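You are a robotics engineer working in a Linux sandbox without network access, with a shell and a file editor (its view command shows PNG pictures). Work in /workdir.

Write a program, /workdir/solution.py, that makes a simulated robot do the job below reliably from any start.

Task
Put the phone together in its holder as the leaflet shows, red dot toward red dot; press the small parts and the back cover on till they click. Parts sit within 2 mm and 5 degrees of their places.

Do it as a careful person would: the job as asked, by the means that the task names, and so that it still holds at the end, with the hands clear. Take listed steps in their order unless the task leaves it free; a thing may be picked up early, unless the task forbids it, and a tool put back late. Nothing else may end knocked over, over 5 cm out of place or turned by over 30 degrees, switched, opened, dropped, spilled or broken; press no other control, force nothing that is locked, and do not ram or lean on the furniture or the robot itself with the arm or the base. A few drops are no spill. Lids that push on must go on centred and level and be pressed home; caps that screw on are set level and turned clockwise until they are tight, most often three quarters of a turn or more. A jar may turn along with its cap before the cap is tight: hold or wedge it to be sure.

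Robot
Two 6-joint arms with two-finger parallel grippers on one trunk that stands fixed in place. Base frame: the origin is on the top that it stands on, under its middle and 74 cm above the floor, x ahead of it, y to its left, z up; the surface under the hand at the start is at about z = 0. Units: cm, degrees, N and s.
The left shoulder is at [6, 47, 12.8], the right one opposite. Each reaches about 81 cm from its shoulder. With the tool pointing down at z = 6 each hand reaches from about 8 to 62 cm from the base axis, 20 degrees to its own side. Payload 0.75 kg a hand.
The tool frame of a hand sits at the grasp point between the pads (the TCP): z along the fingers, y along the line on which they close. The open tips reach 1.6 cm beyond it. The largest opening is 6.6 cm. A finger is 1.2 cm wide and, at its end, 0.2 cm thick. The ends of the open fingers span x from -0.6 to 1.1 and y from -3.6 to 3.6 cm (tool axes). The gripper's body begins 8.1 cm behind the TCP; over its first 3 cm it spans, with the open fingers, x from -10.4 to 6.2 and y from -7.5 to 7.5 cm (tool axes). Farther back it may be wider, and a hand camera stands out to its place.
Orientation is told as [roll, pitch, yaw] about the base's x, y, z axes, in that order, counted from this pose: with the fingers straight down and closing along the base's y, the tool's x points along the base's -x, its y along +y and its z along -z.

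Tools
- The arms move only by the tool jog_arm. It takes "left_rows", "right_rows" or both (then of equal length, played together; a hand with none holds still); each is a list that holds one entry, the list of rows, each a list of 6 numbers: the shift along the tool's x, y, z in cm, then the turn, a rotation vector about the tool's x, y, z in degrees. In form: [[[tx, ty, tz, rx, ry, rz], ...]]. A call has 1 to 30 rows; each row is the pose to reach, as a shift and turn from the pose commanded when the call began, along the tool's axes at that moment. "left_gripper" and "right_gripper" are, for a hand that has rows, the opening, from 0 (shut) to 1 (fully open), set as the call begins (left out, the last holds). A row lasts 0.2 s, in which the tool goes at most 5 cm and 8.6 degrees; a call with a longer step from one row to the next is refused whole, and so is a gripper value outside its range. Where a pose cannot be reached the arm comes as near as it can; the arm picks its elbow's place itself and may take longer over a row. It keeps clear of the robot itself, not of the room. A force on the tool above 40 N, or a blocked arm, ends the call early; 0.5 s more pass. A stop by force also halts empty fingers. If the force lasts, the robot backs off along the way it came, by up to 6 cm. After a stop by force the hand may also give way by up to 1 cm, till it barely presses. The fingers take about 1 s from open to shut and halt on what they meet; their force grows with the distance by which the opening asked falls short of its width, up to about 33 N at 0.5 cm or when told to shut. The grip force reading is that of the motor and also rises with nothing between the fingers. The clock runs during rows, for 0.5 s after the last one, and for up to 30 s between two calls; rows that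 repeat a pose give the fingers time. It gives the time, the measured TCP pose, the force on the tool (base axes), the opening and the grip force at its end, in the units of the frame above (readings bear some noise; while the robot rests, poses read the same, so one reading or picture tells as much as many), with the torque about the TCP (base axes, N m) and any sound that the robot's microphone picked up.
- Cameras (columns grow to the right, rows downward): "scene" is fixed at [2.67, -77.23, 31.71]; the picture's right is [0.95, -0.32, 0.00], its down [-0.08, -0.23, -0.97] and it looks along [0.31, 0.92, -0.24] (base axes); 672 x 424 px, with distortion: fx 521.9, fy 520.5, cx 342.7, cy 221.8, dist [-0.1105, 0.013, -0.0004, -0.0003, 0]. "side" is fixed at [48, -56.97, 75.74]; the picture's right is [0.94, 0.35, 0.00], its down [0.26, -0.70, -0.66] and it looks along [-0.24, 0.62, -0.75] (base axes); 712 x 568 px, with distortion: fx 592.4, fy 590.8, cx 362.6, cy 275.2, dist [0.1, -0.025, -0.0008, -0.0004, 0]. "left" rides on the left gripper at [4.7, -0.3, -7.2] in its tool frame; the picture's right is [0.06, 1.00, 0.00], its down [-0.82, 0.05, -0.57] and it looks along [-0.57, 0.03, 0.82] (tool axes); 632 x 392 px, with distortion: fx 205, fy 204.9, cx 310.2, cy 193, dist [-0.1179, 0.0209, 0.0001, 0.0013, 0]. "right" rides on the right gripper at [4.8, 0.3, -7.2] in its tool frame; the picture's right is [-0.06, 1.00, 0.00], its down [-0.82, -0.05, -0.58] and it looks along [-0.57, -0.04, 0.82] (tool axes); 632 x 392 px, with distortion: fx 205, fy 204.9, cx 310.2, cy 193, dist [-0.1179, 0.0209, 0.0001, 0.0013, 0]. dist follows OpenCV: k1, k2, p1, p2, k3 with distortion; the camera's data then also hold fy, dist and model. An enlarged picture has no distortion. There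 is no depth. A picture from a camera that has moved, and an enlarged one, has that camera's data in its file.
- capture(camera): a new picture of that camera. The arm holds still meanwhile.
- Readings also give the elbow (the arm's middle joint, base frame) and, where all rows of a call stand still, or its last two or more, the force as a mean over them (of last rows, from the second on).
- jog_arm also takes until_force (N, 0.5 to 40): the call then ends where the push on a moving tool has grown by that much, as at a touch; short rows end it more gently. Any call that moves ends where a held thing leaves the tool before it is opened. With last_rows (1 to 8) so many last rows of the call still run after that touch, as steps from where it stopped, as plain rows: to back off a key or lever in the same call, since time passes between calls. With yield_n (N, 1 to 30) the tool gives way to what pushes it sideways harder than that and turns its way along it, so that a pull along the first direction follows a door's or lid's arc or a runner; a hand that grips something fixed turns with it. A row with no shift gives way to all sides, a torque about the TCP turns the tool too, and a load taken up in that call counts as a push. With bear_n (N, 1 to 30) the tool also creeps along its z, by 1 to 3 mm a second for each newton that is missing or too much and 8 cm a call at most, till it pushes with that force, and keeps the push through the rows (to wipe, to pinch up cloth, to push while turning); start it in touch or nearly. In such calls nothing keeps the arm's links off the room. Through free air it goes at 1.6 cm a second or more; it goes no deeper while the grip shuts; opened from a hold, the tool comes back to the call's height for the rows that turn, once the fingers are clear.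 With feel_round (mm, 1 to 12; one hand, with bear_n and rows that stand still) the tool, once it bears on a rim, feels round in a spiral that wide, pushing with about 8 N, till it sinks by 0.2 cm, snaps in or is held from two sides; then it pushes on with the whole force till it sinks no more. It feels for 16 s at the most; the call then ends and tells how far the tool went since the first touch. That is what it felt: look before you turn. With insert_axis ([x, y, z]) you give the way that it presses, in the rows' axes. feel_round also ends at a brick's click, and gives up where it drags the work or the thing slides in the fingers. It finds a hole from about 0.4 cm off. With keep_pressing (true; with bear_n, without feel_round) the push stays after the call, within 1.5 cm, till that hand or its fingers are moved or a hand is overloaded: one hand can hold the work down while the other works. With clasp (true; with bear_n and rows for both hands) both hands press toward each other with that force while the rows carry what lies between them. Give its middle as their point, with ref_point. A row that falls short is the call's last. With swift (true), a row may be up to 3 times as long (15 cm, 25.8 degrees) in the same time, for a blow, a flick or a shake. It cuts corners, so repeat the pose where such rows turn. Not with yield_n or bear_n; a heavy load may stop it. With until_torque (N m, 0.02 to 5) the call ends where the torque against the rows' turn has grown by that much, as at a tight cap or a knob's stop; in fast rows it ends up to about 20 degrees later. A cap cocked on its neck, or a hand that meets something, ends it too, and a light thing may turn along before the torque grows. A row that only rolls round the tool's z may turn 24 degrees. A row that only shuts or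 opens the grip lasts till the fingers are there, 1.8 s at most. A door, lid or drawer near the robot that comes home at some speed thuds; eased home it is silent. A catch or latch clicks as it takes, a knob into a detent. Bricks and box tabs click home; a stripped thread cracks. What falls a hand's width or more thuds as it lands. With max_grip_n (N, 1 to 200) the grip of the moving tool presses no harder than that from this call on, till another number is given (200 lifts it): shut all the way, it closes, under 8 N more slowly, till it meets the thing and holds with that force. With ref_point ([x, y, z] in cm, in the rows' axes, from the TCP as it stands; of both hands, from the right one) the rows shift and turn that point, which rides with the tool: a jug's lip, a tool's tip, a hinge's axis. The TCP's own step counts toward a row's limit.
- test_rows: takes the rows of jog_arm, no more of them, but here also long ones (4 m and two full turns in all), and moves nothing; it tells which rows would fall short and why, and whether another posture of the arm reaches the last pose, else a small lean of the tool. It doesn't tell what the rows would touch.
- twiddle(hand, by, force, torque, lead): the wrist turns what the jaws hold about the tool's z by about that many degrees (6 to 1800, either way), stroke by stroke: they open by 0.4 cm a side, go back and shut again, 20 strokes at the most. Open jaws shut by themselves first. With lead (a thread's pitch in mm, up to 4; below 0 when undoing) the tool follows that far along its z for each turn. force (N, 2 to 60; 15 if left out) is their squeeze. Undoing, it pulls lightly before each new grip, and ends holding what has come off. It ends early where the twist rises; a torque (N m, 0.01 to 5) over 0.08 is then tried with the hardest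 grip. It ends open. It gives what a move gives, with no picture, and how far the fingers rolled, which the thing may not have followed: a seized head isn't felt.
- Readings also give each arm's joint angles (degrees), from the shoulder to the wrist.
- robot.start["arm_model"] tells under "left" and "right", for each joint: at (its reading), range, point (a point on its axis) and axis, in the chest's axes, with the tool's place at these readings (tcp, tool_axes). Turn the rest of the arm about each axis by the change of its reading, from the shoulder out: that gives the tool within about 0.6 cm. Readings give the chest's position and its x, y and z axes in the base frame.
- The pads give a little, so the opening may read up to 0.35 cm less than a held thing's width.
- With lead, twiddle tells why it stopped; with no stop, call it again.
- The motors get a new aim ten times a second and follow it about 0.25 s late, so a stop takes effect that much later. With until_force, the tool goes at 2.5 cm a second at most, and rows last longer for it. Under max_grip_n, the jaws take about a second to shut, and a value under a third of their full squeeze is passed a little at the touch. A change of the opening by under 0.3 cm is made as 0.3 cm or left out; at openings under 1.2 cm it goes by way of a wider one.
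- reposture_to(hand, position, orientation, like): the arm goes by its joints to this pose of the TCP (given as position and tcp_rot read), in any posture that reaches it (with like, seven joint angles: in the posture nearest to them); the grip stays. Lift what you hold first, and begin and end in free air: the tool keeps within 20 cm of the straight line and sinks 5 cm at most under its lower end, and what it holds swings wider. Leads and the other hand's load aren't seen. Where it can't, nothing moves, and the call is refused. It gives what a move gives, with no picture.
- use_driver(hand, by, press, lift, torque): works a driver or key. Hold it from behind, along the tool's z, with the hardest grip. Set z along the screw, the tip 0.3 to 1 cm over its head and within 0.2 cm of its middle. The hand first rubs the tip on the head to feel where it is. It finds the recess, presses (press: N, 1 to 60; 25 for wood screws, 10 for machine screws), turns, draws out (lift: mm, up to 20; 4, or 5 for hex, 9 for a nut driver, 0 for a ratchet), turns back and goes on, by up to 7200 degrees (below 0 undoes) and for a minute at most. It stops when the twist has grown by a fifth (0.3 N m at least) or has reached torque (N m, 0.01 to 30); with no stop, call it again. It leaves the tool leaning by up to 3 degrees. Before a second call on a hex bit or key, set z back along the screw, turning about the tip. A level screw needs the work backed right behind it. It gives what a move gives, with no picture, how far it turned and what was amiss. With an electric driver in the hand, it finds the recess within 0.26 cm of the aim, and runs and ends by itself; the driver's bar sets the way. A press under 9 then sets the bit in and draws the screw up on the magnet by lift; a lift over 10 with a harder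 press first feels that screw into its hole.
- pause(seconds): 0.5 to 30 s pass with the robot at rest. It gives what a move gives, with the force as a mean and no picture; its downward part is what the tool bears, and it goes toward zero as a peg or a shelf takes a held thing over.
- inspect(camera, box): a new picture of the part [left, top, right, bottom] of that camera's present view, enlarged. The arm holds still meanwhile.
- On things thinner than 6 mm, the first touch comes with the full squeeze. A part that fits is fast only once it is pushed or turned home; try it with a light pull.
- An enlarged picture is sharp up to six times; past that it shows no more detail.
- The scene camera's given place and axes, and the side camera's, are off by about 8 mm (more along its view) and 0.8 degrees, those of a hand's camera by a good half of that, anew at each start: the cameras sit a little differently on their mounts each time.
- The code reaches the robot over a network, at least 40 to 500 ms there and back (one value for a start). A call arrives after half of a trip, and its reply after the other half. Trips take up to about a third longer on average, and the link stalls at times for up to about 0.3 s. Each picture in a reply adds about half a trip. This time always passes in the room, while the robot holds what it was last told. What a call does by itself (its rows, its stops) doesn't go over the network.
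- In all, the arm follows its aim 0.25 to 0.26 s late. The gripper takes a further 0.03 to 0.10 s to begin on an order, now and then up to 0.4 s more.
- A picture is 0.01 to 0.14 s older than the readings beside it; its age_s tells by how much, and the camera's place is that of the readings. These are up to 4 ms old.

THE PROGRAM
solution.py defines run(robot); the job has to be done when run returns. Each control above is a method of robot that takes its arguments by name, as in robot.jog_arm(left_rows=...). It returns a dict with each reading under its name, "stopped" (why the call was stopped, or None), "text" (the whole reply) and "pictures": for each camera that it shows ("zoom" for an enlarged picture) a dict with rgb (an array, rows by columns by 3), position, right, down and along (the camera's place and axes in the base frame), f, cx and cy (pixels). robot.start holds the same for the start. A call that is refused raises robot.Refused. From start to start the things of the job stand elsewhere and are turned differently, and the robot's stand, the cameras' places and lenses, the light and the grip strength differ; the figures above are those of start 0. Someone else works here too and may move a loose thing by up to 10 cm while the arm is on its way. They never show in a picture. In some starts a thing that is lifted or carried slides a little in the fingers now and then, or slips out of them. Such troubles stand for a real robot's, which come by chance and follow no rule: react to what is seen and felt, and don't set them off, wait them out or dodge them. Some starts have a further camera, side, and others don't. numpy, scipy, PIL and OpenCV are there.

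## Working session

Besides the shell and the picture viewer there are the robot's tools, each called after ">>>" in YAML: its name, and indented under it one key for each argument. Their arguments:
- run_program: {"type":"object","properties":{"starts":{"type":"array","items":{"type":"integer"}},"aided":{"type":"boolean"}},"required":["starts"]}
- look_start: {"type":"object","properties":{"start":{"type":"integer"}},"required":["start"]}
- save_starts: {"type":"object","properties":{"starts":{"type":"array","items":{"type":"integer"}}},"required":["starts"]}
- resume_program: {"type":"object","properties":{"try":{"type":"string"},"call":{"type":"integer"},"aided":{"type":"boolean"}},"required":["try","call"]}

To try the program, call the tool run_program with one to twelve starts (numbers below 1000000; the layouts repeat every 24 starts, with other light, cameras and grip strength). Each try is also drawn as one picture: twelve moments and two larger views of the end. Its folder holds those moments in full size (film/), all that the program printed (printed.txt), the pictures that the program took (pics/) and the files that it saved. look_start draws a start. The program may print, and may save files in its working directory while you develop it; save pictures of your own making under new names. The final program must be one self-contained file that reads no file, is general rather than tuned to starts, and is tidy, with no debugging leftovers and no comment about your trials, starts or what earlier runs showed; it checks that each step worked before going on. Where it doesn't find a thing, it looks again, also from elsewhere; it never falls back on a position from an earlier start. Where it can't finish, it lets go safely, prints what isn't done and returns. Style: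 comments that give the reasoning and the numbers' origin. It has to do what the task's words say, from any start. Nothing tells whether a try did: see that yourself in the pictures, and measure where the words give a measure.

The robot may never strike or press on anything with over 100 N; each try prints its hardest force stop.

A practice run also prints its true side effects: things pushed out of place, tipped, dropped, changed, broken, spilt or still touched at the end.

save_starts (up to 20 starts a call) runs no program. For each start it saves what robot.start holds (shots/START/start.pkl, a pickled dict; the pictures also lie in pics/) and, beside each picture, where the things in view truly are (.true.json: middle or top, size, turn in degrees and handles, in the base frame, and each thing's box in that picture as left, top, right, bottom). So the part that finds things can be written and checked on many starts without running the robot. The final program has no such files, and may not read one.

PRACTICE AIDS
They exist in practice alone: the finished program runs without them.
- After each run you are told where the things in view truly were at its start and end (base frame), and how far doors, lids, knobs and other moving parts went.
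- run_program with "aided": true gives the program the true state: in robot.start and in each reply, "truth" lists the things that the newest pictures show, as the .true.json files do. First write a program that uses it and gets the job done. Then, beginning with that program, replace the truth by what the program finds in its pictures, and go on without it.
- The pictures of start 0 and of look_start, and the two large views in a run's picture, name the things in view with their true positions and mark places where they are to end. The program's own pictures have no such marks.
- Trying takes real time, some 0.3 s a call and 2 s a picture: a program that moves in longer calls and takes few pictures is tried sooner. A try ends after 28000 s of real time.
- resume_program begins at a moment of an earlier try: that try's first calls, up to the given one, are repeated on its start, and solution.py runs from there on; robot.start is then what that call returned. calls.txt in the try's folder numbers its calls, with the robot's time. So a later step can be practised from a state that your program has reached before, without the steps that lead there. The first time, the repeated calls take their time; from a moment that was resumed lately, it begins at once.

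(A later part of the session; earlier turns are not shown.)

```bash
cd /workdir/dev; wc -l src/*.py *.py; cat src/a_geom.py src/c_arm.py
```

```text
    55 src/a_geom.py
   195 src/b_edges.py
   342 src/c_arm.py
   151 src/d_models.py
    27 src/e_find.py
   233 src/f_job.py
     9 a10.py
    14 a11.py
    10 a12.py
     6 a13.py
     8 a14.py
     7 a15.py
    18 a16.py
     6 a17.py
    12 a18.py
     7 a19.py
    14 a2.py
    10 a20.py
     7 a3.py
     9 a3b.py
    22 a4.py
     9 a5.py
    14 a6.py
     9 a7.py
    17 a8.py
    15 a9.py
     9 an.py
    18 an2.py
    62 cal_f.py
   108 cal_m.py
    46 cal_tab.py
    27 e1.py
    13 e10.py
    32 e11.py
    14 e12.py
    37 e13.py
    17 e14.py
    16 e15.py
    34 e16.py
    33 e17.py
    12 e18.py
    49 e19.py
    30 e2.py
    58 e20.py
    30 e3.py
    23 e4.py
    19 e5.py
    15 e6.py
    21 e7.py
    33 e8.py
    16 e9.py
    76 hooks.py
    11 k.py
    23 kin.py
     9 lib.py
    44 lib0.py
     9 m0.py
    11 m1.py
     8 mk3.py
    14 mont.py
     5 ov.py
    17 plot.py
    15 r1.py
    17 r2.py
    25 rect.py
     3 sum.py
    18 t1.py
    24 t2.py
    24 t3.py
     8 t4.py
    27 t5.py
    18 t6.py
     9 v1.py
     8 v2.py
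     7 v3.py
  2428 total
import copy
from dataclasses import dataclass

import cv2
import numpy as np
from scipy.spatial.transform import Rotation

inv = np.linalg.inv


# ---------------------------------------------------------------- poses (4 x 4, cm, degrees)

def pose(x=0.0, y=0.0, z=0.0, yaw=0.0):
    """A level pose."""
    return twist([x, y, z, 0, 0, yaw])


def twist(v):
    """The pose of a shift (cm) and a rotation vector (degrees)."""
    T = np.eye(4)
    T[:3, :3] = cv2.Rodrigues(np.radians(np.asarray(v[3:], float)))[0]
    T[:3, 3] = v[:3]
    return T


def untwist(T):
    return np.r_[T[:3, 3], Rotation.from_matrix(T[:3, :3]).as_rotvec(degrees=True)]


def frame_of(position, axes):
    """A pose from a place and three axes, which the readings give rounded."""
    T = np.eye(4)
    T[:3, :3] = Rotation.from_matrix(np.array(axes, float).T).as_matrix()
    T[:3, 3] = position
    return T


def apply(T, points):
    return np.asarray(points, float) @ T[:3, :3].T + T[:3, 3]


def yaw_of(T):
    return np.degrees(np.arctan2(T[1, 0], T[0, 0]))


def tilt_of(T):
    return np.degrees(np.arccos(min(1.0, abs(T[2, 2]))))


def wrap(angle, period=360):
    return (angle + period / 2) % period - period / 2


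# A hand with its fingers straight down and closing along y.
DOWN = np.diag([-1.0, 1.0, -1.0, 1.0])


# ---------------------------------------------------------------- the arms

# The hand frame sits midway between the fingertips' ends, z up and y along the closing line. The
# tips reach 1.6 cm beyond the TCP and span the tool's x from -0.6 to 1.1 cm.
TIPS = DOWN @ pose(x=-0.25, z=-1.6)
FULL_OPENING = 6.6
# From shoulder to wrist the straight arm measures 60.6 cm. Fine work keeps the elbow bent by 35
# degrees, plain moves by 25.
EASY_STRETCH, FULL_STRETCH = 57.8, 59.2
# Measured on the arms: how fast the big joints creep inside their friction band (degrees a second
# for each degree that the command leads), and how stiff all joints are (N m a degree).
CREEP = np.array([0.037, 0.028, 0.06])
STIFFNESS = np.array([4.4, 4.4, 4.4, 1.5, 1.5, 1.5])


def finger(side, opening, length):
    """The silhouette of a fingertip as the hand camera sees it, in the hand frame.

    It runs down the outer edge on the camera's side, round the 1.0 x 0.16 cm end and up the far
    inner edge. The slopes were measured in pictures at several openings.
    """
    corners = np.array([[-0.5 - 0.201 * length, 0.157 + 0.456 * length, length],
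                        [-0.5, 0.157, 0], [-0.5, 0, 0], [0.5, 0, 0],
                        [0.5 + 0.346 * length, 0.096 * length, length]])
    return (corners + [0, opening / 2 - 0.009, 0]) * [1, side, 1]


def fingers(opening):
    edges = []
    for side in (1, -1):
        corners = finger(side, opening, 2.0)[::side]
        edges += [Edge(a, b, DARK, 0.08) for a, b in zip(corners, corners[1:])]
    return Shape(edges)


class Chain:
    """An arm's six joints, from the model that the robot gives."""

    JOINTS = [0, 1, 3, 4, 5, 6]  # the third of the seven is fixed

    def __init__(self, model, chest):
        self.at = np.array(model["at"])[self.JOINTS]
        self.points = apply(chest, model["point"])[self.JOINTS]
        axes = np.array(model["axis"])[self.JOINTS] @ chest[:3, :3].T
        self.axes = axes / np.linalg.norm(axes, axis=1, keepdims=True)
        self.hand = chest @ frame_of(model["tcp"], model["tool_axes"]) @ TIPS
        self.shoulder, self.wrist = self.points[1], apply(inv(self.hand), self.points[4])

    def forward(self, joints):
        """The hand's pose, and how it shifts (cm) and turns (degrees) per degree of each joint."""
        T, axes, points = np.eye(4), [], []
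        for axis, point, angle in zip(self.axes, self.points, joints - self.at):
            axes.append(T[:3, :3] @ axis)
            points.append(apply(T, point))
            T = T @ pose(*point) @ twist([0, 0, 0, *axis * angle]) @ pose(*-point)
        T = T @ self.hand
        return T, np.c_[np.radians(np.cross(axes, T[:3, 3] - points)), axes].T

    def solve(self, goal, joints):
        for _ in range(30):
            T, slopes = self.forward(joints)
            miss = np.r_[goal[:3, 3] - T[:3, 3], untwist(goal @ inv(T))[3:]]
            step = np.linalg.lstsq(slopes, miss, rcond=1e-4)[0]
            joints = joints + step * min(1, 20 / (np.abs(step).max() + 1e-9))
            if np.abs(miss).max() < 1e-4:
                break
        return joints


class Link:
    """The robot's controls; it keeps the newest readings and all that the microphone heard."""

    def __init__(self, robot):
        self.robot, self.reading, self.clicks = robot, robot.start, 0

    def call(self, control, **arguments):
        reply = getattr(self.robot, control)(**arguments)
        if "left_position" in reply:
            self.reading = reply
        self.clicks += "click" in reply["text"]
        return reply


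class Arm:
    """An arm with its hand camera. Goals are true poses of the hand frame in the world.

    The readings come from the motors and are off by millimetres and degrees. Each look at known
    things measures that error (shift and turn), which then holds near that pose.
    """

    def __init__(self, link, side):
        start = link.robot.start
        self.link, self.side, self.sign = link, side, 1 if side == "left" else -1
        chest = frame_of(start["chest position"], start["chest axes"])
        self.chain = Chain(start["arm_model"][side], chest)
        self.lens = start["pictures"][side]
        camera = frame_of(self.lens["position"], [self.lens[k] for k in ("right", "down", "along")])
        self.mount = inv(self.read) @ camera
        self.shift, self.turn, self.errors = np.zeros(3), np.eye(4), {}
        self.command = self.read

    # ---- readings

    def reading(self, name):
        return self.link.reading[f"{self.side}_{name}"]

    @property
    def read(self):
        T = pose(*self.reading("position"))
        T[:3, :3] = Rotation.from_euler("xyz", self.reading("tcp_rot"), degrees=True).as_matrix()
        return T @ DOWN @ TIPS

    @property
    def pose(self):
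        return self.to_true(self.read)

    @property
    def joints(self):
        """The joint angles, refined by the pose, which is given with more digits."""
        return self.chain.solve(self.read, np.array(self.reading("joint angles"))[Chain.JOINTS])

    def to_true(self, read):
        return pose(*read[:3, 3] + self.shift) @ self.turn @ pose(*-read[:3, 3]) @ read

    def to_read(self, true):
        return pose(*true[:3, 3] - self.shift) @ inv(self.turn) @ pose(*-true[:3, 3]) @ true

    def correct(self, views, move, site):
        """Takes in that a site appears moved by move in these views, and so the hand by its inverse."""
        read, true = self.read, inv(move) @ self.pose
        self.shift = true[:3, 3] - read[:3, 3]
        self.turn = frame_of([0, 0, 0], read[:3, :3] @ true[:3, :3].T)
        self.errors.setdefault(site.name, []).append((true, self.shift, self.turn))
        for view in views:
            view.pose = inv(move) @ view.pose

    def recall(self, site, goal):
        """Takes up the error that was measured nearest to goal; a degree of lean counts as 2 mm."""
        def distance(sample):
            return np.linalg.norm(sample[0][:3, 3] - goal[:3, 3]) + 11 * np.linalg.norm(sample[0][:3, 2] - goal[:3, 2])

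        if site.name in self.errors:
            _, self.shift, self.turn = min(self.errors[site.name][::-1], key=distance)

    # ---- pictures

    def picture(self, points=None):
        """A picture enlarged to hold these points of the world, or the whole one."""
        height, width = self.lens["rgb"].shape[:2]
        box = [0, 0, width, height]
        if points is not None:
            local = apply(inv(self.pose @ self.mount), points)
            flat = local[:, :2] / np.maximum(local[:, 2:], 0.5 * np.hypot(*local[:, :2].T)[:, None])
            k1, k2 = self.lens["dist"][:2]
            r2 = (flat ** 2).sum(1, keepdims=True)
            pixels = flat * (1 + k1 * r2 + k2 * r2 ** 2) * self.lens["f"]
            pixels += [self.lens["cx"], self.lens["cy"]]
            # Below the fingertips, at two thirds of the height, the camera sees only the room.
            pixels = np.clip(pixels, 0, [width, 0.66 * height])
            low, high = pixels.min(0), pixels.max(0)
            half = np.clip(max((high - low) / [width, height]), 1 / 6, 1) * np.array([width, height]) / 2
            middle = np.clip((low + high) / 2, half, [width, height] - half)
            box = [int(round(v)) for v in (*middle - half, *middle + half)]
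        reply = self.link.call("inspect", camera=self.side, box=box)
        view = View(reply["pictures"]["zoom"], self.pose @ self.mount)
        for side in (1, -1):
            # From 1.2 cm above its tip, a finger and the gripper fill the picture out to its side.
            corners = np.vstack([finger(side, self.reading("opening"), 1.2)[:-1],
                                 finger(side, self.reading("opening"), 8.0)[-1]])
            corners = np.vstack([corners, corners[[-1, 0]] + [0, 40 * side, 0]])
            outline = view.project(apply(self.pose, corners)).round().astype(np.int32)
            cv2.fillPoly(view.masked, [outline], 1)
        view.masked = cv2.dilate(view.masked, np.ones((7, 7), np.uint8))
        return view

    def calibrate(self):
        """Finds the camera's true place on the hand from the fingertips in its pictures."""
        for opening, reaches in ((None, (30, 20, 12, 6, 3)), (FULL_OPENING, (12, 6, 3, 2, 2))):
            self.grip(FULL_OPENING)
            tips = [finger(side, FULL_OPENING, 1.0) for side in (1, -1)]
            view = self.picture(apply(self.pose, np.vstack(tips)) if opening else None)
            view.masked[:] = 0
            view.pose = self.mount
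            # The mount is off by up to 1 cm along the camera's view, 0.5 cm across and 0.5 degrees.
            move, share = fit([view], [(fingers(self.reading("opening")), np.eye(4))], self.mount,
                              [0.5, 0.5, 1.0, 0.4, 0.4, 0.4], reaches)
            self.mount = inv(move) @ self.mount
        return share > 0.8

    # ---- moves

    def play(self, commands, opening=None, **options):
        """Sends poses of the hand, as the readings count them, as rows."""
        back = inv(self.command @ inv(TIPS))
        options[f"{self.side}_rows"] = [[untwist(back @ T @ inv(TIPS)).tolist() for T in commands]]
        if opening is not None:
            options[f"{self.side}_gripper"] = float(np.clip(opening / FULL_OPENING, 0, 1))
        self.command = commands[-1]
        return self.link.call("jog_arm", **options)["stopped"]

    def grip(self, opening, **options):
        return self.play([self.command] * 3, opening, **options)

    def reposture(self, goal):
        """Goes to a pose by the joints, which also makes the command known exactly."""
        tcp = self.to_read(goal) @ inv(TIPS) @ DOWN
        self.link.call("reposture_to", hand=self.side, position=tcp[:3, 3].tolist(),
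                       orientation=Rotation.from_matrix(tcp[:3, :3]).as_euler("xyz", True).tolist())
        self.command = self.to_read(goal)

    def wound(self, T):
        """The wrist's turn for a pose: its yaw, counted from the direction of the arm."""
        outward = T[:2, 3] - self.chain.shoulder[:2]
        return wrap(yaw_of(T) - np.degrees(np.arctan2(outward[1], outward[0])))

    def stretch(self, goal):
        return np.linalg.norm(apply(self.to_read(goal), self.chain.wrist) - self.chain.shoulder)

    def lean_for(self, goal, axis, stretch):
        """The least turn about an axis of the hand frame that brings goal within reach."""
        for angle in np.arange(0, 45, 0.5):
            for lean in (twist([0, 0, 0, *np.multiply(axis, sign * angle)]) for sign in (1, -1)):
                if self.stretch(goal @ lean) < stretch:
                    return lean
        raise Trouble(f"the {self.side} arm cannot reach {goal[:3, 3].round()}")

    def glide(self, command, step, opening=None):
        """Takes the command along a straight line, step cm and 7 degrees a row at most."""
        start = self.command
        # The wrist cannot turn through 180 degrees, so the hand takes the way that avoids it.
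        winding = self.wound(command) - self.wound(start)
        turn = winding + wrap(yaw_of(command) - yaw_of(start) - winding)
        run = command[:3, 3] - start[:3, 3]
        lean = untwist(inv(pose(yaw=turn) @ start) @ command)[3:]
        count = int(np.ceil(max(np.linalg.norm(run) / step, (abs(turn) + np.linalg.norm(lean)) / 7, 1)))
        rows = [pose(*start[:3, 3] + s * run, s * turn) @ pose(*-start[:3, 3]) @ start
                @ twist([0, 0, 0, *s * lean]) for s in np.arange(1, count + 1) / count]
        # A row's turn is a rotation vector from the call's start, so a call turns under 180 degrees.
        for first in range(0, count, 24):
            stopped = self.play(rows[first:first + 24] + rows[-1:] * 2 * (first + 24 >= count), opening)
            if stopped:
                raise Trouble(f"the {self.side} arm was stopped: {stopped}")

    @staticmethod
    def friction(slopes):
        """For each joint (degrees): the command's lead that just carries the arm's weight, and how
        far the command may then differ either way before the joint slides. Measured in free air;
        the shoulder's share grows with the reach, which is what it lifts the hand per degree."""
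        lift = slopes[2, 1]
        return (np.array([0, 1.1 * lift, -0.47, 0, -0.05, 0]),
                np.array([0.36, 0.3 - 0.6 * lift, 0.45, 0.15, 0.15, 0.2]))

    def travel(self, goal, step=3.0, opening=None):
        """A plain move, good to a few millimetres; the hand leans where it must to get there."""
        sideways = np.cross([0, 0, 1], goal[:3, 3] - self.chain.shoulder) @ goal[:3, :3]
        goal = goal @ self.lean_for(goal, sideways / np.linalg.norm(sideways), FULL_STRETCH)
        joints = guess = self.joints
        guess = guess + np.eye(6)[5] * (self.wound(self.to_read(goal)) - self.wound(self.read))
        want = self.chain.solve(self.to_read(goal), guess)
        sag, band = self.friction(self.chain.forward(want)[1])
        lead = sag + 0.85 * band * np.tanh((want - joints) / 0.2)
        self.glide(self.chain.forward(want + lead)[0], step, opening)

    def miss(self, goal):
        """The shift and turn that the fingertips lack to goal, in the base's axes."""
        target, read = self.to_read(goal), self.read
        return np.r_[target[:3, 3] - read[:3, 3], untwist(target @ inv(read))[3:]]

    def above(self, goal, height):
        """The pose over goal from which the big joints alone lead down to it."""
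        joints = self.chain.solve(self.to_read(goal), self.joints)
        joints[:3] += np.linalg.solve(self.chain.forward(joints)[1][:3, :3], [0, 0, height])
        return self.to_true(self.chain.forward(joints)[0])

    def creep(self, miss, turn):
        """One call of creeping toward a goal, sideways first. Returns how far the tips should sink.

        A joint that slides overshoots by a millimetre or more. But led by less than their friction
        the three big joints creep smoothly, so they alone do the fine work. The wrist stays put,
        save for a jolt of its last joint where the yaw is off by more than turn.
        """
        joints = self.joints
        slopes = self.chain.forward(joints)[1]
        sag, band = self.friction(slopes)
        speed = 0.6 * band[:3] * CREEP
        level, upright = np.linalg.solve(slopes[:3, :3], np.c_[[*miss[:2], 0], [0, 0, miss[2]]]).T
        level /= max(1, np.abs(level / speed).max() / 5.8)
        change = next(level + s * upright for s in np.append(0.85 ** np.arange(40), 0)
                      if np.abs((level + s * upright) / speed).max() < 5.81)
        count = int(np.clip(5 * np.abs(change / speed).max() + 1, 4, 29))
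        change, gain = np.r_[change, 0, 0, 0], CREEP * count / 5
        rest = np.r_[(joints + sag)[:3], self.chain.solve(self.command, joints)[3:]]
        if abs(miss[5]) > turn:
            rest[5] += np.clip(miss[5], -2, 2) / slopes[5, 5] * (1 if abs(miss[5]) > 0.5 else 0.6)
        rows = [rest + np.r_[change[:3] / gain, 0, 0, 0] + s * change for s in spread_over(count, 1)]
        self.play([self.chain.forward(row)[0] for row in [*rows, rest + change]])
        return -slopes[2] @ change

    def settle(self, goal, across, up, turn=0.6, near=False):
        """Brings the fingertips to goal within across (level) and up (cm) and turn (yaw, degrees).

        Near things the arm only creeps, and so stops at a touch with some 4 N. Returns whether it
        got there.
        """
        tries, stalls = 0 if near else 3, 0
        for _ in range(20 + int(25 * abs(self.miss(goal)[2]))):
            miss, height = self.miss(goal), self.read[2, 3]
            if tries and (np.abs(miss[:3]).max() > 0.25 or np.hypot(*miss[3:5]) > 0.7):
                tries -= 1
                self.travel(goal, 0.4)
            elif np.hypot(*miss[:2]) < across and abs(miss[2]) < up and abs(miss[5]) < turn:
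                return True
            else:
                tries, fall = 0, self.creep(miss, turn)
                stalls = (stalls + 1) * (fall > 0.035 and height - self.read[2, 3] < 0.25 * fall)
                if stalls == 2:
                    break
        return False

    def push(self, forces):
        """Bears straight down with each force in turn (N) till something clicks, then lets off.

        A command that simply lay lower would push sideways half as hard, since the wrist is softer
        than the shoulder. So each joint gets the lead that its own share of the load calls for.
        """
        joints, clicks = self.joints, self.link.clicks
        slopes = self.chain.forward(joints)[1]
        sag, band = self.friction(slopes)
        lead = -np.degrees(slopes[2]) / 100 / STIFFNESS
        for force in forces:
            rub = 0.7 * band * np.tanh(force * lead / 0.3)
            stopped = self.play([self.chain.forward(joints + sag + rub + force * lead)[0]] * 3)
            if stopped or self.link.clicks > clicks:
                break
        self.play([self.chain.forward(joints + sag + s * force * lead)[0] for s in (0.6, 0.3, 0)])
        return self.link.clicks > clicks


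class Trouble(Exception):
    """A step did not work out."""
```

```bash
cd /workdir/dev; cat src/d_models.py src/f_job.py
```

```text
# ---------------------------------------------------------------- the things

# All measures (cm) come from fitting these outlines to hand camera pictures from all sides. A
# part's x points to the red dot once it is in the phone, and its z = 0 is the face it rests on.
SIGNS = (1, -1)
PAD, PEDESTAL = 2.0, 1.4  # heights over the table: the holder's pad, the parts on their boards
FLOOR, WALL = 0.2, 0.78  # heights in the frame
PCB, FENCE = 0.065, 0.12  # a circuit board's thickness, and its sockets' height over it


def circle(x, y, diameter, z, contrast, step=0.1):
    return Outline(x, y, diameter, diameter, diameter / 2, z, contrast, step)


def block(length, width, height, *marks):
    """A small box with marks on its top. Its sides mirror what is round it, so they are left out."""
    return Shape([Outline(0, 0, length, width, 0, height, ANY, min(0.2, width / 12)), *marks],
                 [(0, 0, length, width, 0, height)])


def socket(x, y, length, width, contrast):
    return [Outline(x, y, length + 0.16, width + 0.16, 0.12, (PCB, PCB + FENCE), contrast, 0.12, False),
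            Outline(x, y, length, width, 0.05, (PCB + 0.11, PCB), -contrast, 0.12, False)]


def board(length, width):
    return Shape([Outline(0, 0, length, width, 0.85, (0.19, 0.4), BLUE, 0.4)])


STOPS = ([(i * 4.79, j * 3.53, 1.8, 0.615) for i in SIGNS for j in SIGNS]
         + [(i * 7.325, 0, 0.615, 3.6) for i in SIGNS])
HOLDER = Shape([Outline(0, 0, 15.32, 7.73, 0.1, (0.87, PAD), BLUE, 0.25, False),
                Outline(0, 0, 19.11, 10.33, 0.6, (0, 0.79), BLUE, 0.4, False),
                circle(8.626, 0, 1.28, 0.87, RED, 0.15),
                *[circle(i * 8.677, j * 4.285, 0.32, 1.0, DARK, 0.1) for i in SIGNS for j in SIGNS],
                *[Outline(x, y, a, b, 0, 2.337, ANY, 0.15, False) for x, y, a, b in STOPS],
                *[Outline(x, y, a - 0.4, b - 0.4, 0, 2.543, LIGHT, 0.15, False) for x, y, a, b in STOPS]],
               [(0, 0, 15.3, 7.7, 0.87, PAD), *[(x, y, a - 0.1, b - 0.1, PAD, 2.337) for x, y, a, b in STOPS]])

SHAPES = {
    "frame": Shape([Outline(0, 0, 14.03, 6.41, 0.95, (0.1, WALL), ANY, 0.2),
                    Outline(0, 0, 13.58, 5.955, 0.735, (WALL, FLOOR), LIGHT, 0.2),
                    Outline(-1.105, 0, 5.0, 4.2, 0, 0.213, DARK, 0.2),
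                    circle(4.606, 0, 1.29, 0.213, RED, 0.15),
                    *[Outline(x, 0, 0.2, 5.6, 0, (FLOOR, 0.54), DARK, 0.2, False) for x in (-4.512, 2.3)]],
                   [(0, 0, 13.4, 5.8, 0, FLOOR), *[(0, i * 3.09, 12.4, 0.22, 0, WALL) for i in SIGNS],
                    *[(i * 6.9, 0, 0.22, 4.8, 0, WALL) for i in SIGNS],
                    *[(x, 0, 0.16, 5.9, 0, 0.5) for x in (-4.512, 2.3)]]),
    "main board": Shape([Outline(0, 0, 4.29, 5.855, 0.7, (0.02, PCB), ANY, 0.15, False),
                         Outline(-0.945, -1.655, 1.3, 1.3, 0, 0.234, DARK),
                         Outline(0.354, -1.356, 0.9, 0.9, 0, 0.234, DARK),
                         Outline(-0.349, -1.597, 3.01, 2.0, 0, (PCB, 0.125), RED, 0.15),
                         Outline(-1.63, 0.296, 0.607, 1.01, 0, 0.135, WARM),
                         *socket(-0.987, 1.85, 1.673, 1.673, RED), *socket(0.914, 1.85, 1.372, 1.372, RED)],
                        [(0, 0, 4.29, 5.855, 0, PCB)]),
    "charging board": Shape([Outline(0, 0, 2.07, 5.866, 0.65, (0.02, PCB), ANY, 0.12, False),
                             Outline(0.545, 0.295, 0.607, 1.01, 0, 0.13, WARM),
                             Outline(-0.66, 0, 0.696, 0.886, 0.1, 0.27, WARM, 0.1, False),
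                             *socket(0.07, 1.603, 1.665, 1.07, WARM), *socket(0.07, -1.435, 1.665, 1.572, DARK)],
                            [(0, 0, 2.07, 5.866, 0, PCB)]),
    "large camera": block(1.61, 1.61, 0.313, circle(0, 0, 1.206, (0.313, 0.412), DARK)),
    "small camera": block(1.31, 1.31, 0.313, circle(0, 0, 0.981, (0.313, 0.412), DARK)),
    "shield": block(3.2, 2.2, 0.093, *[circle(0.46 * (i - 2.5), 0.6 * j, 0.13, 0.093, DARK, 0.12)
                                       for i in range(6) for j in (-1, 0, 1)]),
    "vibration motor": block(1.61, 1.01, 0.3, Outline(0, 0, 1.01, 0.606, 0.164, 0.3, -RED)),
    "loudspeaker": block(1.61, 1.51, 0.33, Outline(0, 0, 1.156, 1.057, 0.22, 0.33, LIGHT)),
    "battery": block(6.53, 5.874, 0.361, Outline(2.96, 0, 0.61, 5.874, 0, 0.361, WARM, 0.2),
                     Outline(1.654, 2.3, 1.5, 1.2, 0.42, 0.361, GREEN)),
    "connector strip": Shape([Outline(0, 0, 7.51, 1.01, 0, 0.025, WARM, 0.15),
                              *[Outline(i * 4.06, 0, 0.614, 1.01, 0, 0.038, ANY) for i in SIGNS]],
                             [(0, 0, 8.73, 1.01, -0.02, 0.025)]),
    "back cover": Shape([Outline(0, 0, 14.0, 6.385, 0.935, 0.075, ANY, 0.2),
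                         circle(3.606, 1.85, 1.607, 0.22, LIGHT), circle(3.606, 1.85, 1.13, 0.22, DARK),
                         circle(5.507, 1.85, 1.306, 0.22, LIGHT), circle(5.507, 1.85, 0.917, 0.22, DARK)],
                        [(0, 0, 14.0, 4.8, 0, 0.075), (0, 0, 12.4, 6.385, 0, 0.075),
                         (0, 0, 13.5, 5.9, 0, 0.075)]),
}

BOARDS = {"left": (21, 20), "right": (27, 20)}


@dataclass
class Step:
    """What there is to know about one part."""

    name: str
    board: str  # the board it lies on, and so the arm that fetches it
    slot: tuple  # its place on that board
    seat: str  # what it goes into
    place: tuple  # its place in that
    width: float  # across the fingers
    grip: tuple  # where the fingertips take it: x, y, z, yaw in its own frame
    ledge: float  # how high over its seat the fingertips must stay when they let go
    presses: tuple = ()  # where it is pressed till it clicks: x, y, z in its own frame


# The leaflet's order.
STEPS = [
    Step("frame", "left", (0.045, -5.2), "holder", (0, 0, PAD), 6.41, (0, 0, 0.48, 0), 0.55),
    Step("main board", "left", (-6.585, 4.8), "frame", (4.593, 0, FLOOR), 5.855, (-0.3, 0, -0.1, 0), 0.62),
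    Step("charging board", "right", (-10.82, 4.6), "frame", (-5.7, 0, FLOOR), 5.866, (0.3, 0, -0.1, 0), 0.62),
    Step("large camera", "left", (1.03, 4.79), "main board", (-0.987, 1.85, PCB), 1.61, (0, 0, 0.14, 90),
         0.2, ((0, 0, 0.41),)),
    Step("small camera", "left", (6.63, 4.79), "main board", (0.914, 1.85, PCB), 1.31, (0, 0, 0.14, 0),
         0.2, ((0, 0, 0.41),)),
    Step("shield", "right", (5.2, 7.0), "main board", (-0.349, -1.597, 0.235), 3.2, (0, 0, -0.04, 90),
         0.0, ((0, 0, 0.09),)),
    Step("vibration motor", "right", (-5.4, 7.0), "charging board", (0.07, 1.603, PCB), 1.01, (0, 0, 0.14, 0),
         0.2, ((0, 0, 0.3),)),
    Step("loudspeaker", "right", (-5.4, 2.2), "charging board", (0.07, -1.435, PCB), 1.51, (0, 0, 0.15, 0),
         0.2, ((0, 0, 0.33),)),
    Step("battery", "right", (8.607, -5.615), "frame", (-1.106, 0, FLOOR), 5.874, (0, 0, 0.17, 0), 0.62),
    Step("connector strip", "right", (5.2, 2.2), "frame", (-1.093, 0.295, 0.58), 1.01, (0, 0, -0.12, 0),
         0.03, ((4.06, 0, 0.04), (-4.06, 0, 0.04))),
    Step("back cover", "right", (-5.2, -5.62), "frame", (0, 0, WALL), 6.39, (0, 0, -0.09, 0),
         0.04, ((0, 0, 0.075),)),
]


class Thing:
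    """A thing and where it is, counted from its base: another thing, an arm or the table (None)."""

    def __init__(self, name, shape, base=None, local=None):
        self.name, self.shape, self.base, self.local = name, shape, base, local

    @property
    def pose(self):
        return self.local if self.base is None else self.base.pose @ self.local

    @property
    def site(self):
        """The board, holder or arm that carries it in the end, or the thing itself."""
        if self.base is None:
            return self
        return self.base.site if isinstance(self.base, Thing) else self.base

    @property
    def body(self):
        return self.shape, self.pose

    def put(self, base, world_pose):
        self.base, self.local = base, world_pose if base is None else inv(base.pose) @ world_pose

    def corners(self, margin):
        return rectangle(self.pose, *np.abs(self.shape.far[:, :2]).max(0) + margin)


def rectangle(T, half_length, half_width):
    return apply(T, [[i * half_length, j * half_width, 0] for i in SIGNS for j in SIGNS])


# ---------------------------------------------------------------- the job

TRANSIT = 7.0  # height of the fingertips on the way: well over the holder with all on it
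LEVEL_DOUBT = [0.3, 0.3, 0.001, 0.01, 0.01, 3]


class Job:
    def __init__(self, robot):
        self.link = Link(robot)
        self.arms = {side: Arm(self.link, side) for side in BOARDS}
        self.things = {"holder": Thing("holder", HOLDER)}
        for side, size in BOARDS.items():
            self.things[side] = Thing(side, board(*size))
        for step in STEPS:
            self.things[step.name] = Thing(step.name, SHAPES[step.name], self.things[step.board],
                                           pose(*step.slot, PEDESTAL))

    def on(self, site):
        return [thing for thing in self.things.values() if thing.site is site]

    def bodies(self, site):
        return [thing.body for thing in self.on(site)]

    # ---- looking

    def survey(self, arm, site):
        """Finds a board or the holder from high above."""
        holder = site.name == "holder"
        size, height, side = ((15.3, 7.7), PAD, 0) if holder else (BOARDS[site.name], 0.4, arm.sign)
        for x, y in ((24, 3), (16, 0), (32, 6)) if holder else ((24, 24), (15, 24), (32, 30), (22, 38)):
            arm.travel(pose(x, y * arm.sign, 26 if holder else 30))
            view, old = arm.picture(), site.local
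            rough = likeliest_place(view, *size, height, side)[1]
            found = []
            for flip in range(0, 360, 90 if abs(size[0] - size[1]) < 2 else 180):
                site.local = rough @ pose(yaw=flip)
                for bodies, reaches in (([site], (12, 8, 5, 3)), (self.on(site), (4, 3, 2))):
                    move, share = fit([view], [thing.body for thing in bodies], view.pose,
                                      [1, 1, 1, 4, 4, 4], reaches)
                    site.local = move @ site.local
                # The holder's ends differ by the red dot alone.
                dot = view.colours(view.project(apply(site.local, [[[8.7, 0, 0.87]]])))[0, 0] @ RED
                found.append((dot if holder else share, share, site.local))
            _, share, seen = max(found, key=lambda candidate: candidate[0])
            site.local = old
            if share > 0.55:
                if old is None or not holder:
                    # What tilts the site in the picture is the hand's own error.
                    hand = pose(*arm.pose[:3, 3])
                    upright = twist([0, 0, 0, *np.degrees(np.cross(seen[:3, 2], [0, 0, 1]))])
                    level = hand @ upright @ inv(hand) @ seen
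                    site.local = pose(*level[:2, 3], 0, yaw_of(level))
                arm.correct([view], seen @ inv(site.local), site)
                return
        raise Trouble(f"the {site.name} {'was' if holder else 'board was'} not found")

    def locate(self, arm, site):
        """Measures the hand's pose from the whole picture, after a long move."""
        view, found = arm.picture().without(self.bodies(arm)), []
        for x, y in ((0, 0), (1, 0), (-1, 0), (0, 1), (0, -1)):
            bodies = [(shape, pose(x, y) @ T) for shape, T in self.bodies(site)]
            move, share = fit([view], bodies, arm.pose, [1, 1, 0.5, 1.5, 1.5, 1.5], (14, 10, 7, 5, 3, 2))
            found.append((share, move @ pose(x, y)))
            if share > 0.8:
                break
        share, move = max(found, key=lambda candidate: candidate[0])
        if share < 0.5:
            return False
        arm.correct([view], move, site)
        return True

    def look(self, arm, site, close=None, doubt=0.3):
        """Measures the hand's pose finely from the things near it; close is looked at enlarged."""
        views = [arm.picture(rectangle(arm.pose @ pose(-2), 5, 8))]
        if close is not None and np.ptp(close, axis=0).max() < 11:
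            views.append(arm.picture(close))
        for part in self.on(arm):
            self.measure(arm, views, part, [0.1, 0.05, 0.03, 0.5, 1, 0.5], (8, 5, 3, 2))
        views = [view.without(self.bodies(arm)) for view in views]
        for some, reaches in ((views[:1], np.array([40, 27, 17, 10]) * doubt), (views, (5, 3, 2, 2))):
            move, share = fit(some, self.bodies(site), arm.pose, doubt * np.array([1, 1, 1, 2, 2, 2]),
                              np.maximum(reaches, 2))
            if share < 0.35:
                raise Trouble(f"the {arm.side} hand lost sight of the {site.name}")
            arm.correct(some, move, site)
            for view in views[len(some):]:
                view.pose = inv(move) @ view.pose
        return views

    def measure(self, arm, views, thing, doubt=LEVEL_DOUBT, reaches=(20, 12, 7, 4, 2, 2)):
        """Refines a thing's pose from views whose own poses are known; returns how well it fits."""
        others = [other.body for other in self.on(thing.site) if other is not thing]
        move, share = fit(views, [thing.body], thing.pose, doubt, reaches, others)
        if share > 0.5:
            thing.put(thing.base, move @ thing.pose)
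        return share

    # ---- moving

    def rise(self, arm):
        if arm.pose[2, 3] < TRANSIT - 1:
            arm.travel(pose(z=TRANSIT - arm.pose[2, 3]) @ arm.pose, 1.5)

    def park(self, arm):
        self.rise(arm)
        arm.travel(pose(28, 42 * arm.sign, 22), 4)

    def approach(self, arm, site, goal, opening=None):
        """Brings the hand over goal at the height for transit."""
        for other in self.arms.values():
            if other is not arm and other.pose[1, 3] * other.sign < 38:
                self.park(other)
        self.rise(arm)
        over = pose(z=TRANSIT - goal[2, 3]) @ goal
        arm.recall(site, over)
        arm.travel(over, opening=opening)
        arm.reposture(arm.pose)

    def grip_for(self, arm, step):
        """The hand's pose in the part's frame, leaning as far as its seat calls for."""
        seat = self.things[step.seat].pose @ pose(*step.place)
        x, y, z, yaw = step.grip
        arm.recall(self.things["holder"], seat)
        grip = min((pose(x, y, z, yaw + flip) for flip in (0, 180)), key=lambda G: abs(arm.wound(seat @ G)))
        lean = arm.lean_for(pose(z=1) @ seat @ grip, [0, 1, 0], EASY_STRETCH)
        # The finger's lowest corner is what must not touch, so that is what keeps the height.
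        low = -np.sign(lean[2, 0]) * 0.5
        return (grip @ pose(0.3 * low * min(1, tilt_of(lean) / 10))
                @ pose(low * (1 - lean[0, 0]), 0, abs(low * lean[2, 0])) @ lean)

    def rehearse(self, arm, step):
        """Measures the arm's error at the place of a part that will hide the holder."""
        holder = self.things["holder"]
        goal = pose(z=0.8) @ self.things[step.seat].pose @ pose(*step.place) @ self.grip_for(arm, step)
        self.approach(arm, holder, goal, FULL_OPENING)
        if not self.locate(arm, holder):
            raise Trouble("holder lost")
        arm.travel(goal, 1.0)
        self.look(arm, holder)

    def pick(self, arm, step):
        part = self.things[step.name]
        site, grip = part.site, self.grip_for(arm, step)
        opening = min(FULL_OPENING, step.width + 1.2)
        self.approach(arm, site, part.pose @ grip, opening)
        if not self.locate(arm, site):
            raise Trouble("board lost")
        arm.travel(pose(z=1.8) @ part.pose @ grip, 1.5)
        share = self.measure(arm, self.look(arm, site, part.corners(0.5)), part)
        if share < 0.5:
            raise Trouble("part lost")
        top = part.shape.far[:, 2].max() - step.grip[2]
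        tight = opening - step.width < 0.5
        arm.settle(pose(z=top + 0.5) @ part.pose @ grip, 0.1, 0.12)
        self.look(arm, site, part.corners(0.5), 0.15)
        if tight:
            arm.settle(pose(z=top + 0.22) @ part.pose @ grip, 0.03, 0.05, near=True)
            self.look(arm, site, part.corners(0.5), 0.1)
        arm.settle(part.pose @ grip, 0.06, 0.04, near=tight)
        self.look(arm, site, part.corners(0.5), 0.1)
        arm.settle(part.pose @ grip, 0.08, 0.035, near=True)
        arm.grip(0, max_grip_n=15)
        views = self.look(arm, site, part.corners(0.5), 0.1)
        self.measure(arm, views, part, [0.2, 0.2, 0.02, 0.5, 0.5, 2])
        part.put(arm, part.pose)
        arm.travel(pose(z=2.5) @ arm.pose, 0.7)
        return self.measure(arm, [arm.picture(part.corners(0.5))], part, [0.1, 0.05, 0.05, 1, 2, 1])

    def place(self, arm, step):
        part, seat, holder = self.things[step.name], self.things[step.seat], self.things["holder"]

        def hand_for(height):
            return seat.pose @ pose(*step.place) @ pose(z=height) @ inv(part.local)

        half = np.abs(part.shape.far[:, :2]).max()
        large = half > 5
        self.approach(arm, holder, hand_for(0))
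        tips = apply(inv(part.local), [[x, y, 0] for x in (-0.5, 0.5) for y in (-step.width / 2, step.width / 2)])
        release = max(0.03, step.ledge - tips[:, 2].min())
        if large:
            arm.recall(holder, hand_for(release))
        else:
            if not self.locate(arm, holder):
                raise Trouble("holder lost")
            arm.travel(hand_for(release + 1.7), 1.5)
            self.look(arm, holder, part.corners(1.0))
        turn = np.degrees(0.025 / half)
        arm.travel(hand_for(release + 1.0), 1.0)
        arm.settle(hand_for(release + 0.6), 0.1, 0.12)
        self.look(arm, holder, part.corners(1.0), 0.12)
        arm.settle(hand_for(release + 0.25), 0.03, 0.05, turn, near=True)
        self.look(arm, holder, part.corners(1.0), 0.08)
        arm.settle(hand_for(release), 0.02, 0.03, turn, near=True)
        self.look(arm, holder, part.corners(1.0), 0.08)
        arm.settle(hand_for(release), 0.025, 0.04, turn, near=True)
        arm.grip(min(FULL_OPENING, step.width + 0.45))
        part.base, part.local = seat, pose(*step.place)
        self.look(arm, holder, part.corners(1.0), 0.08)
        start = arm.pose
        if step.width > 6:
            arm.settle(pose(z=part.shape.far[:, 2].max() - step.grip[2] + 0.15) @ start, 0.1, 0.08, near=True)
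        arm.travel(pose(z=2.0) @ start, 0.7)
        arm.grip(FULL_OPENING)
        return self.measure(arm, self.look(arm, holder, part.corners(0.7)), part, [0.1, 0.1, 0.05, 2, 2, 2])

    def press(self, arm, step, spot):
        part, holder = self.things[step.name], self.things["holder"]
        goal = part.pose @ pose(*spot) @ self.grip_for(arm, step) @ pose(*-np.array(step.grip[:3]))
        if np.linalg.norm(arm.pose[:2, 3] - goal[:2, 3]) > 2:
            self.approach(arm, holder, goal, FULL_OPENING)
            self.locate(arm, holder)
        arm.travel(pose(z=1.2) @ goal, 1.0)
        self.look(arm, holder)
        arm.grip(0, max_grip_n=15)
        arm.settle(pose(z=0.45) @ goal, 0.1, 0.12)
        arm.settle(pose(z=-0.1) @ goal, 0.05, 0.03, near=True)
        clicked = arm.push(np.arange(4, 34, 3))
        arm.travel(pose(z=2.0) @ goal, 0.7)
        arm.grip(FULL_OPENING)
        self.measure(arm, self.look(arm, holder, part.corners(0.7)), part, [0.1, 0.1, 0.05, 2, 2, 2])
        return clicked

    def prepare(self):
        for arm in self.arms.values():
            arm.reposture(pose(28, 42 * arm.sign, 22))
            if not arm.calibrate():
                raise Trouble(f"the {arm.side} camera does not see its fingers")
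        for side, arm in self.arms.items():
            self.survey(arm, self.things[side])
            self.survey(arm, self.things["holder"])
            self.park(arm)
```

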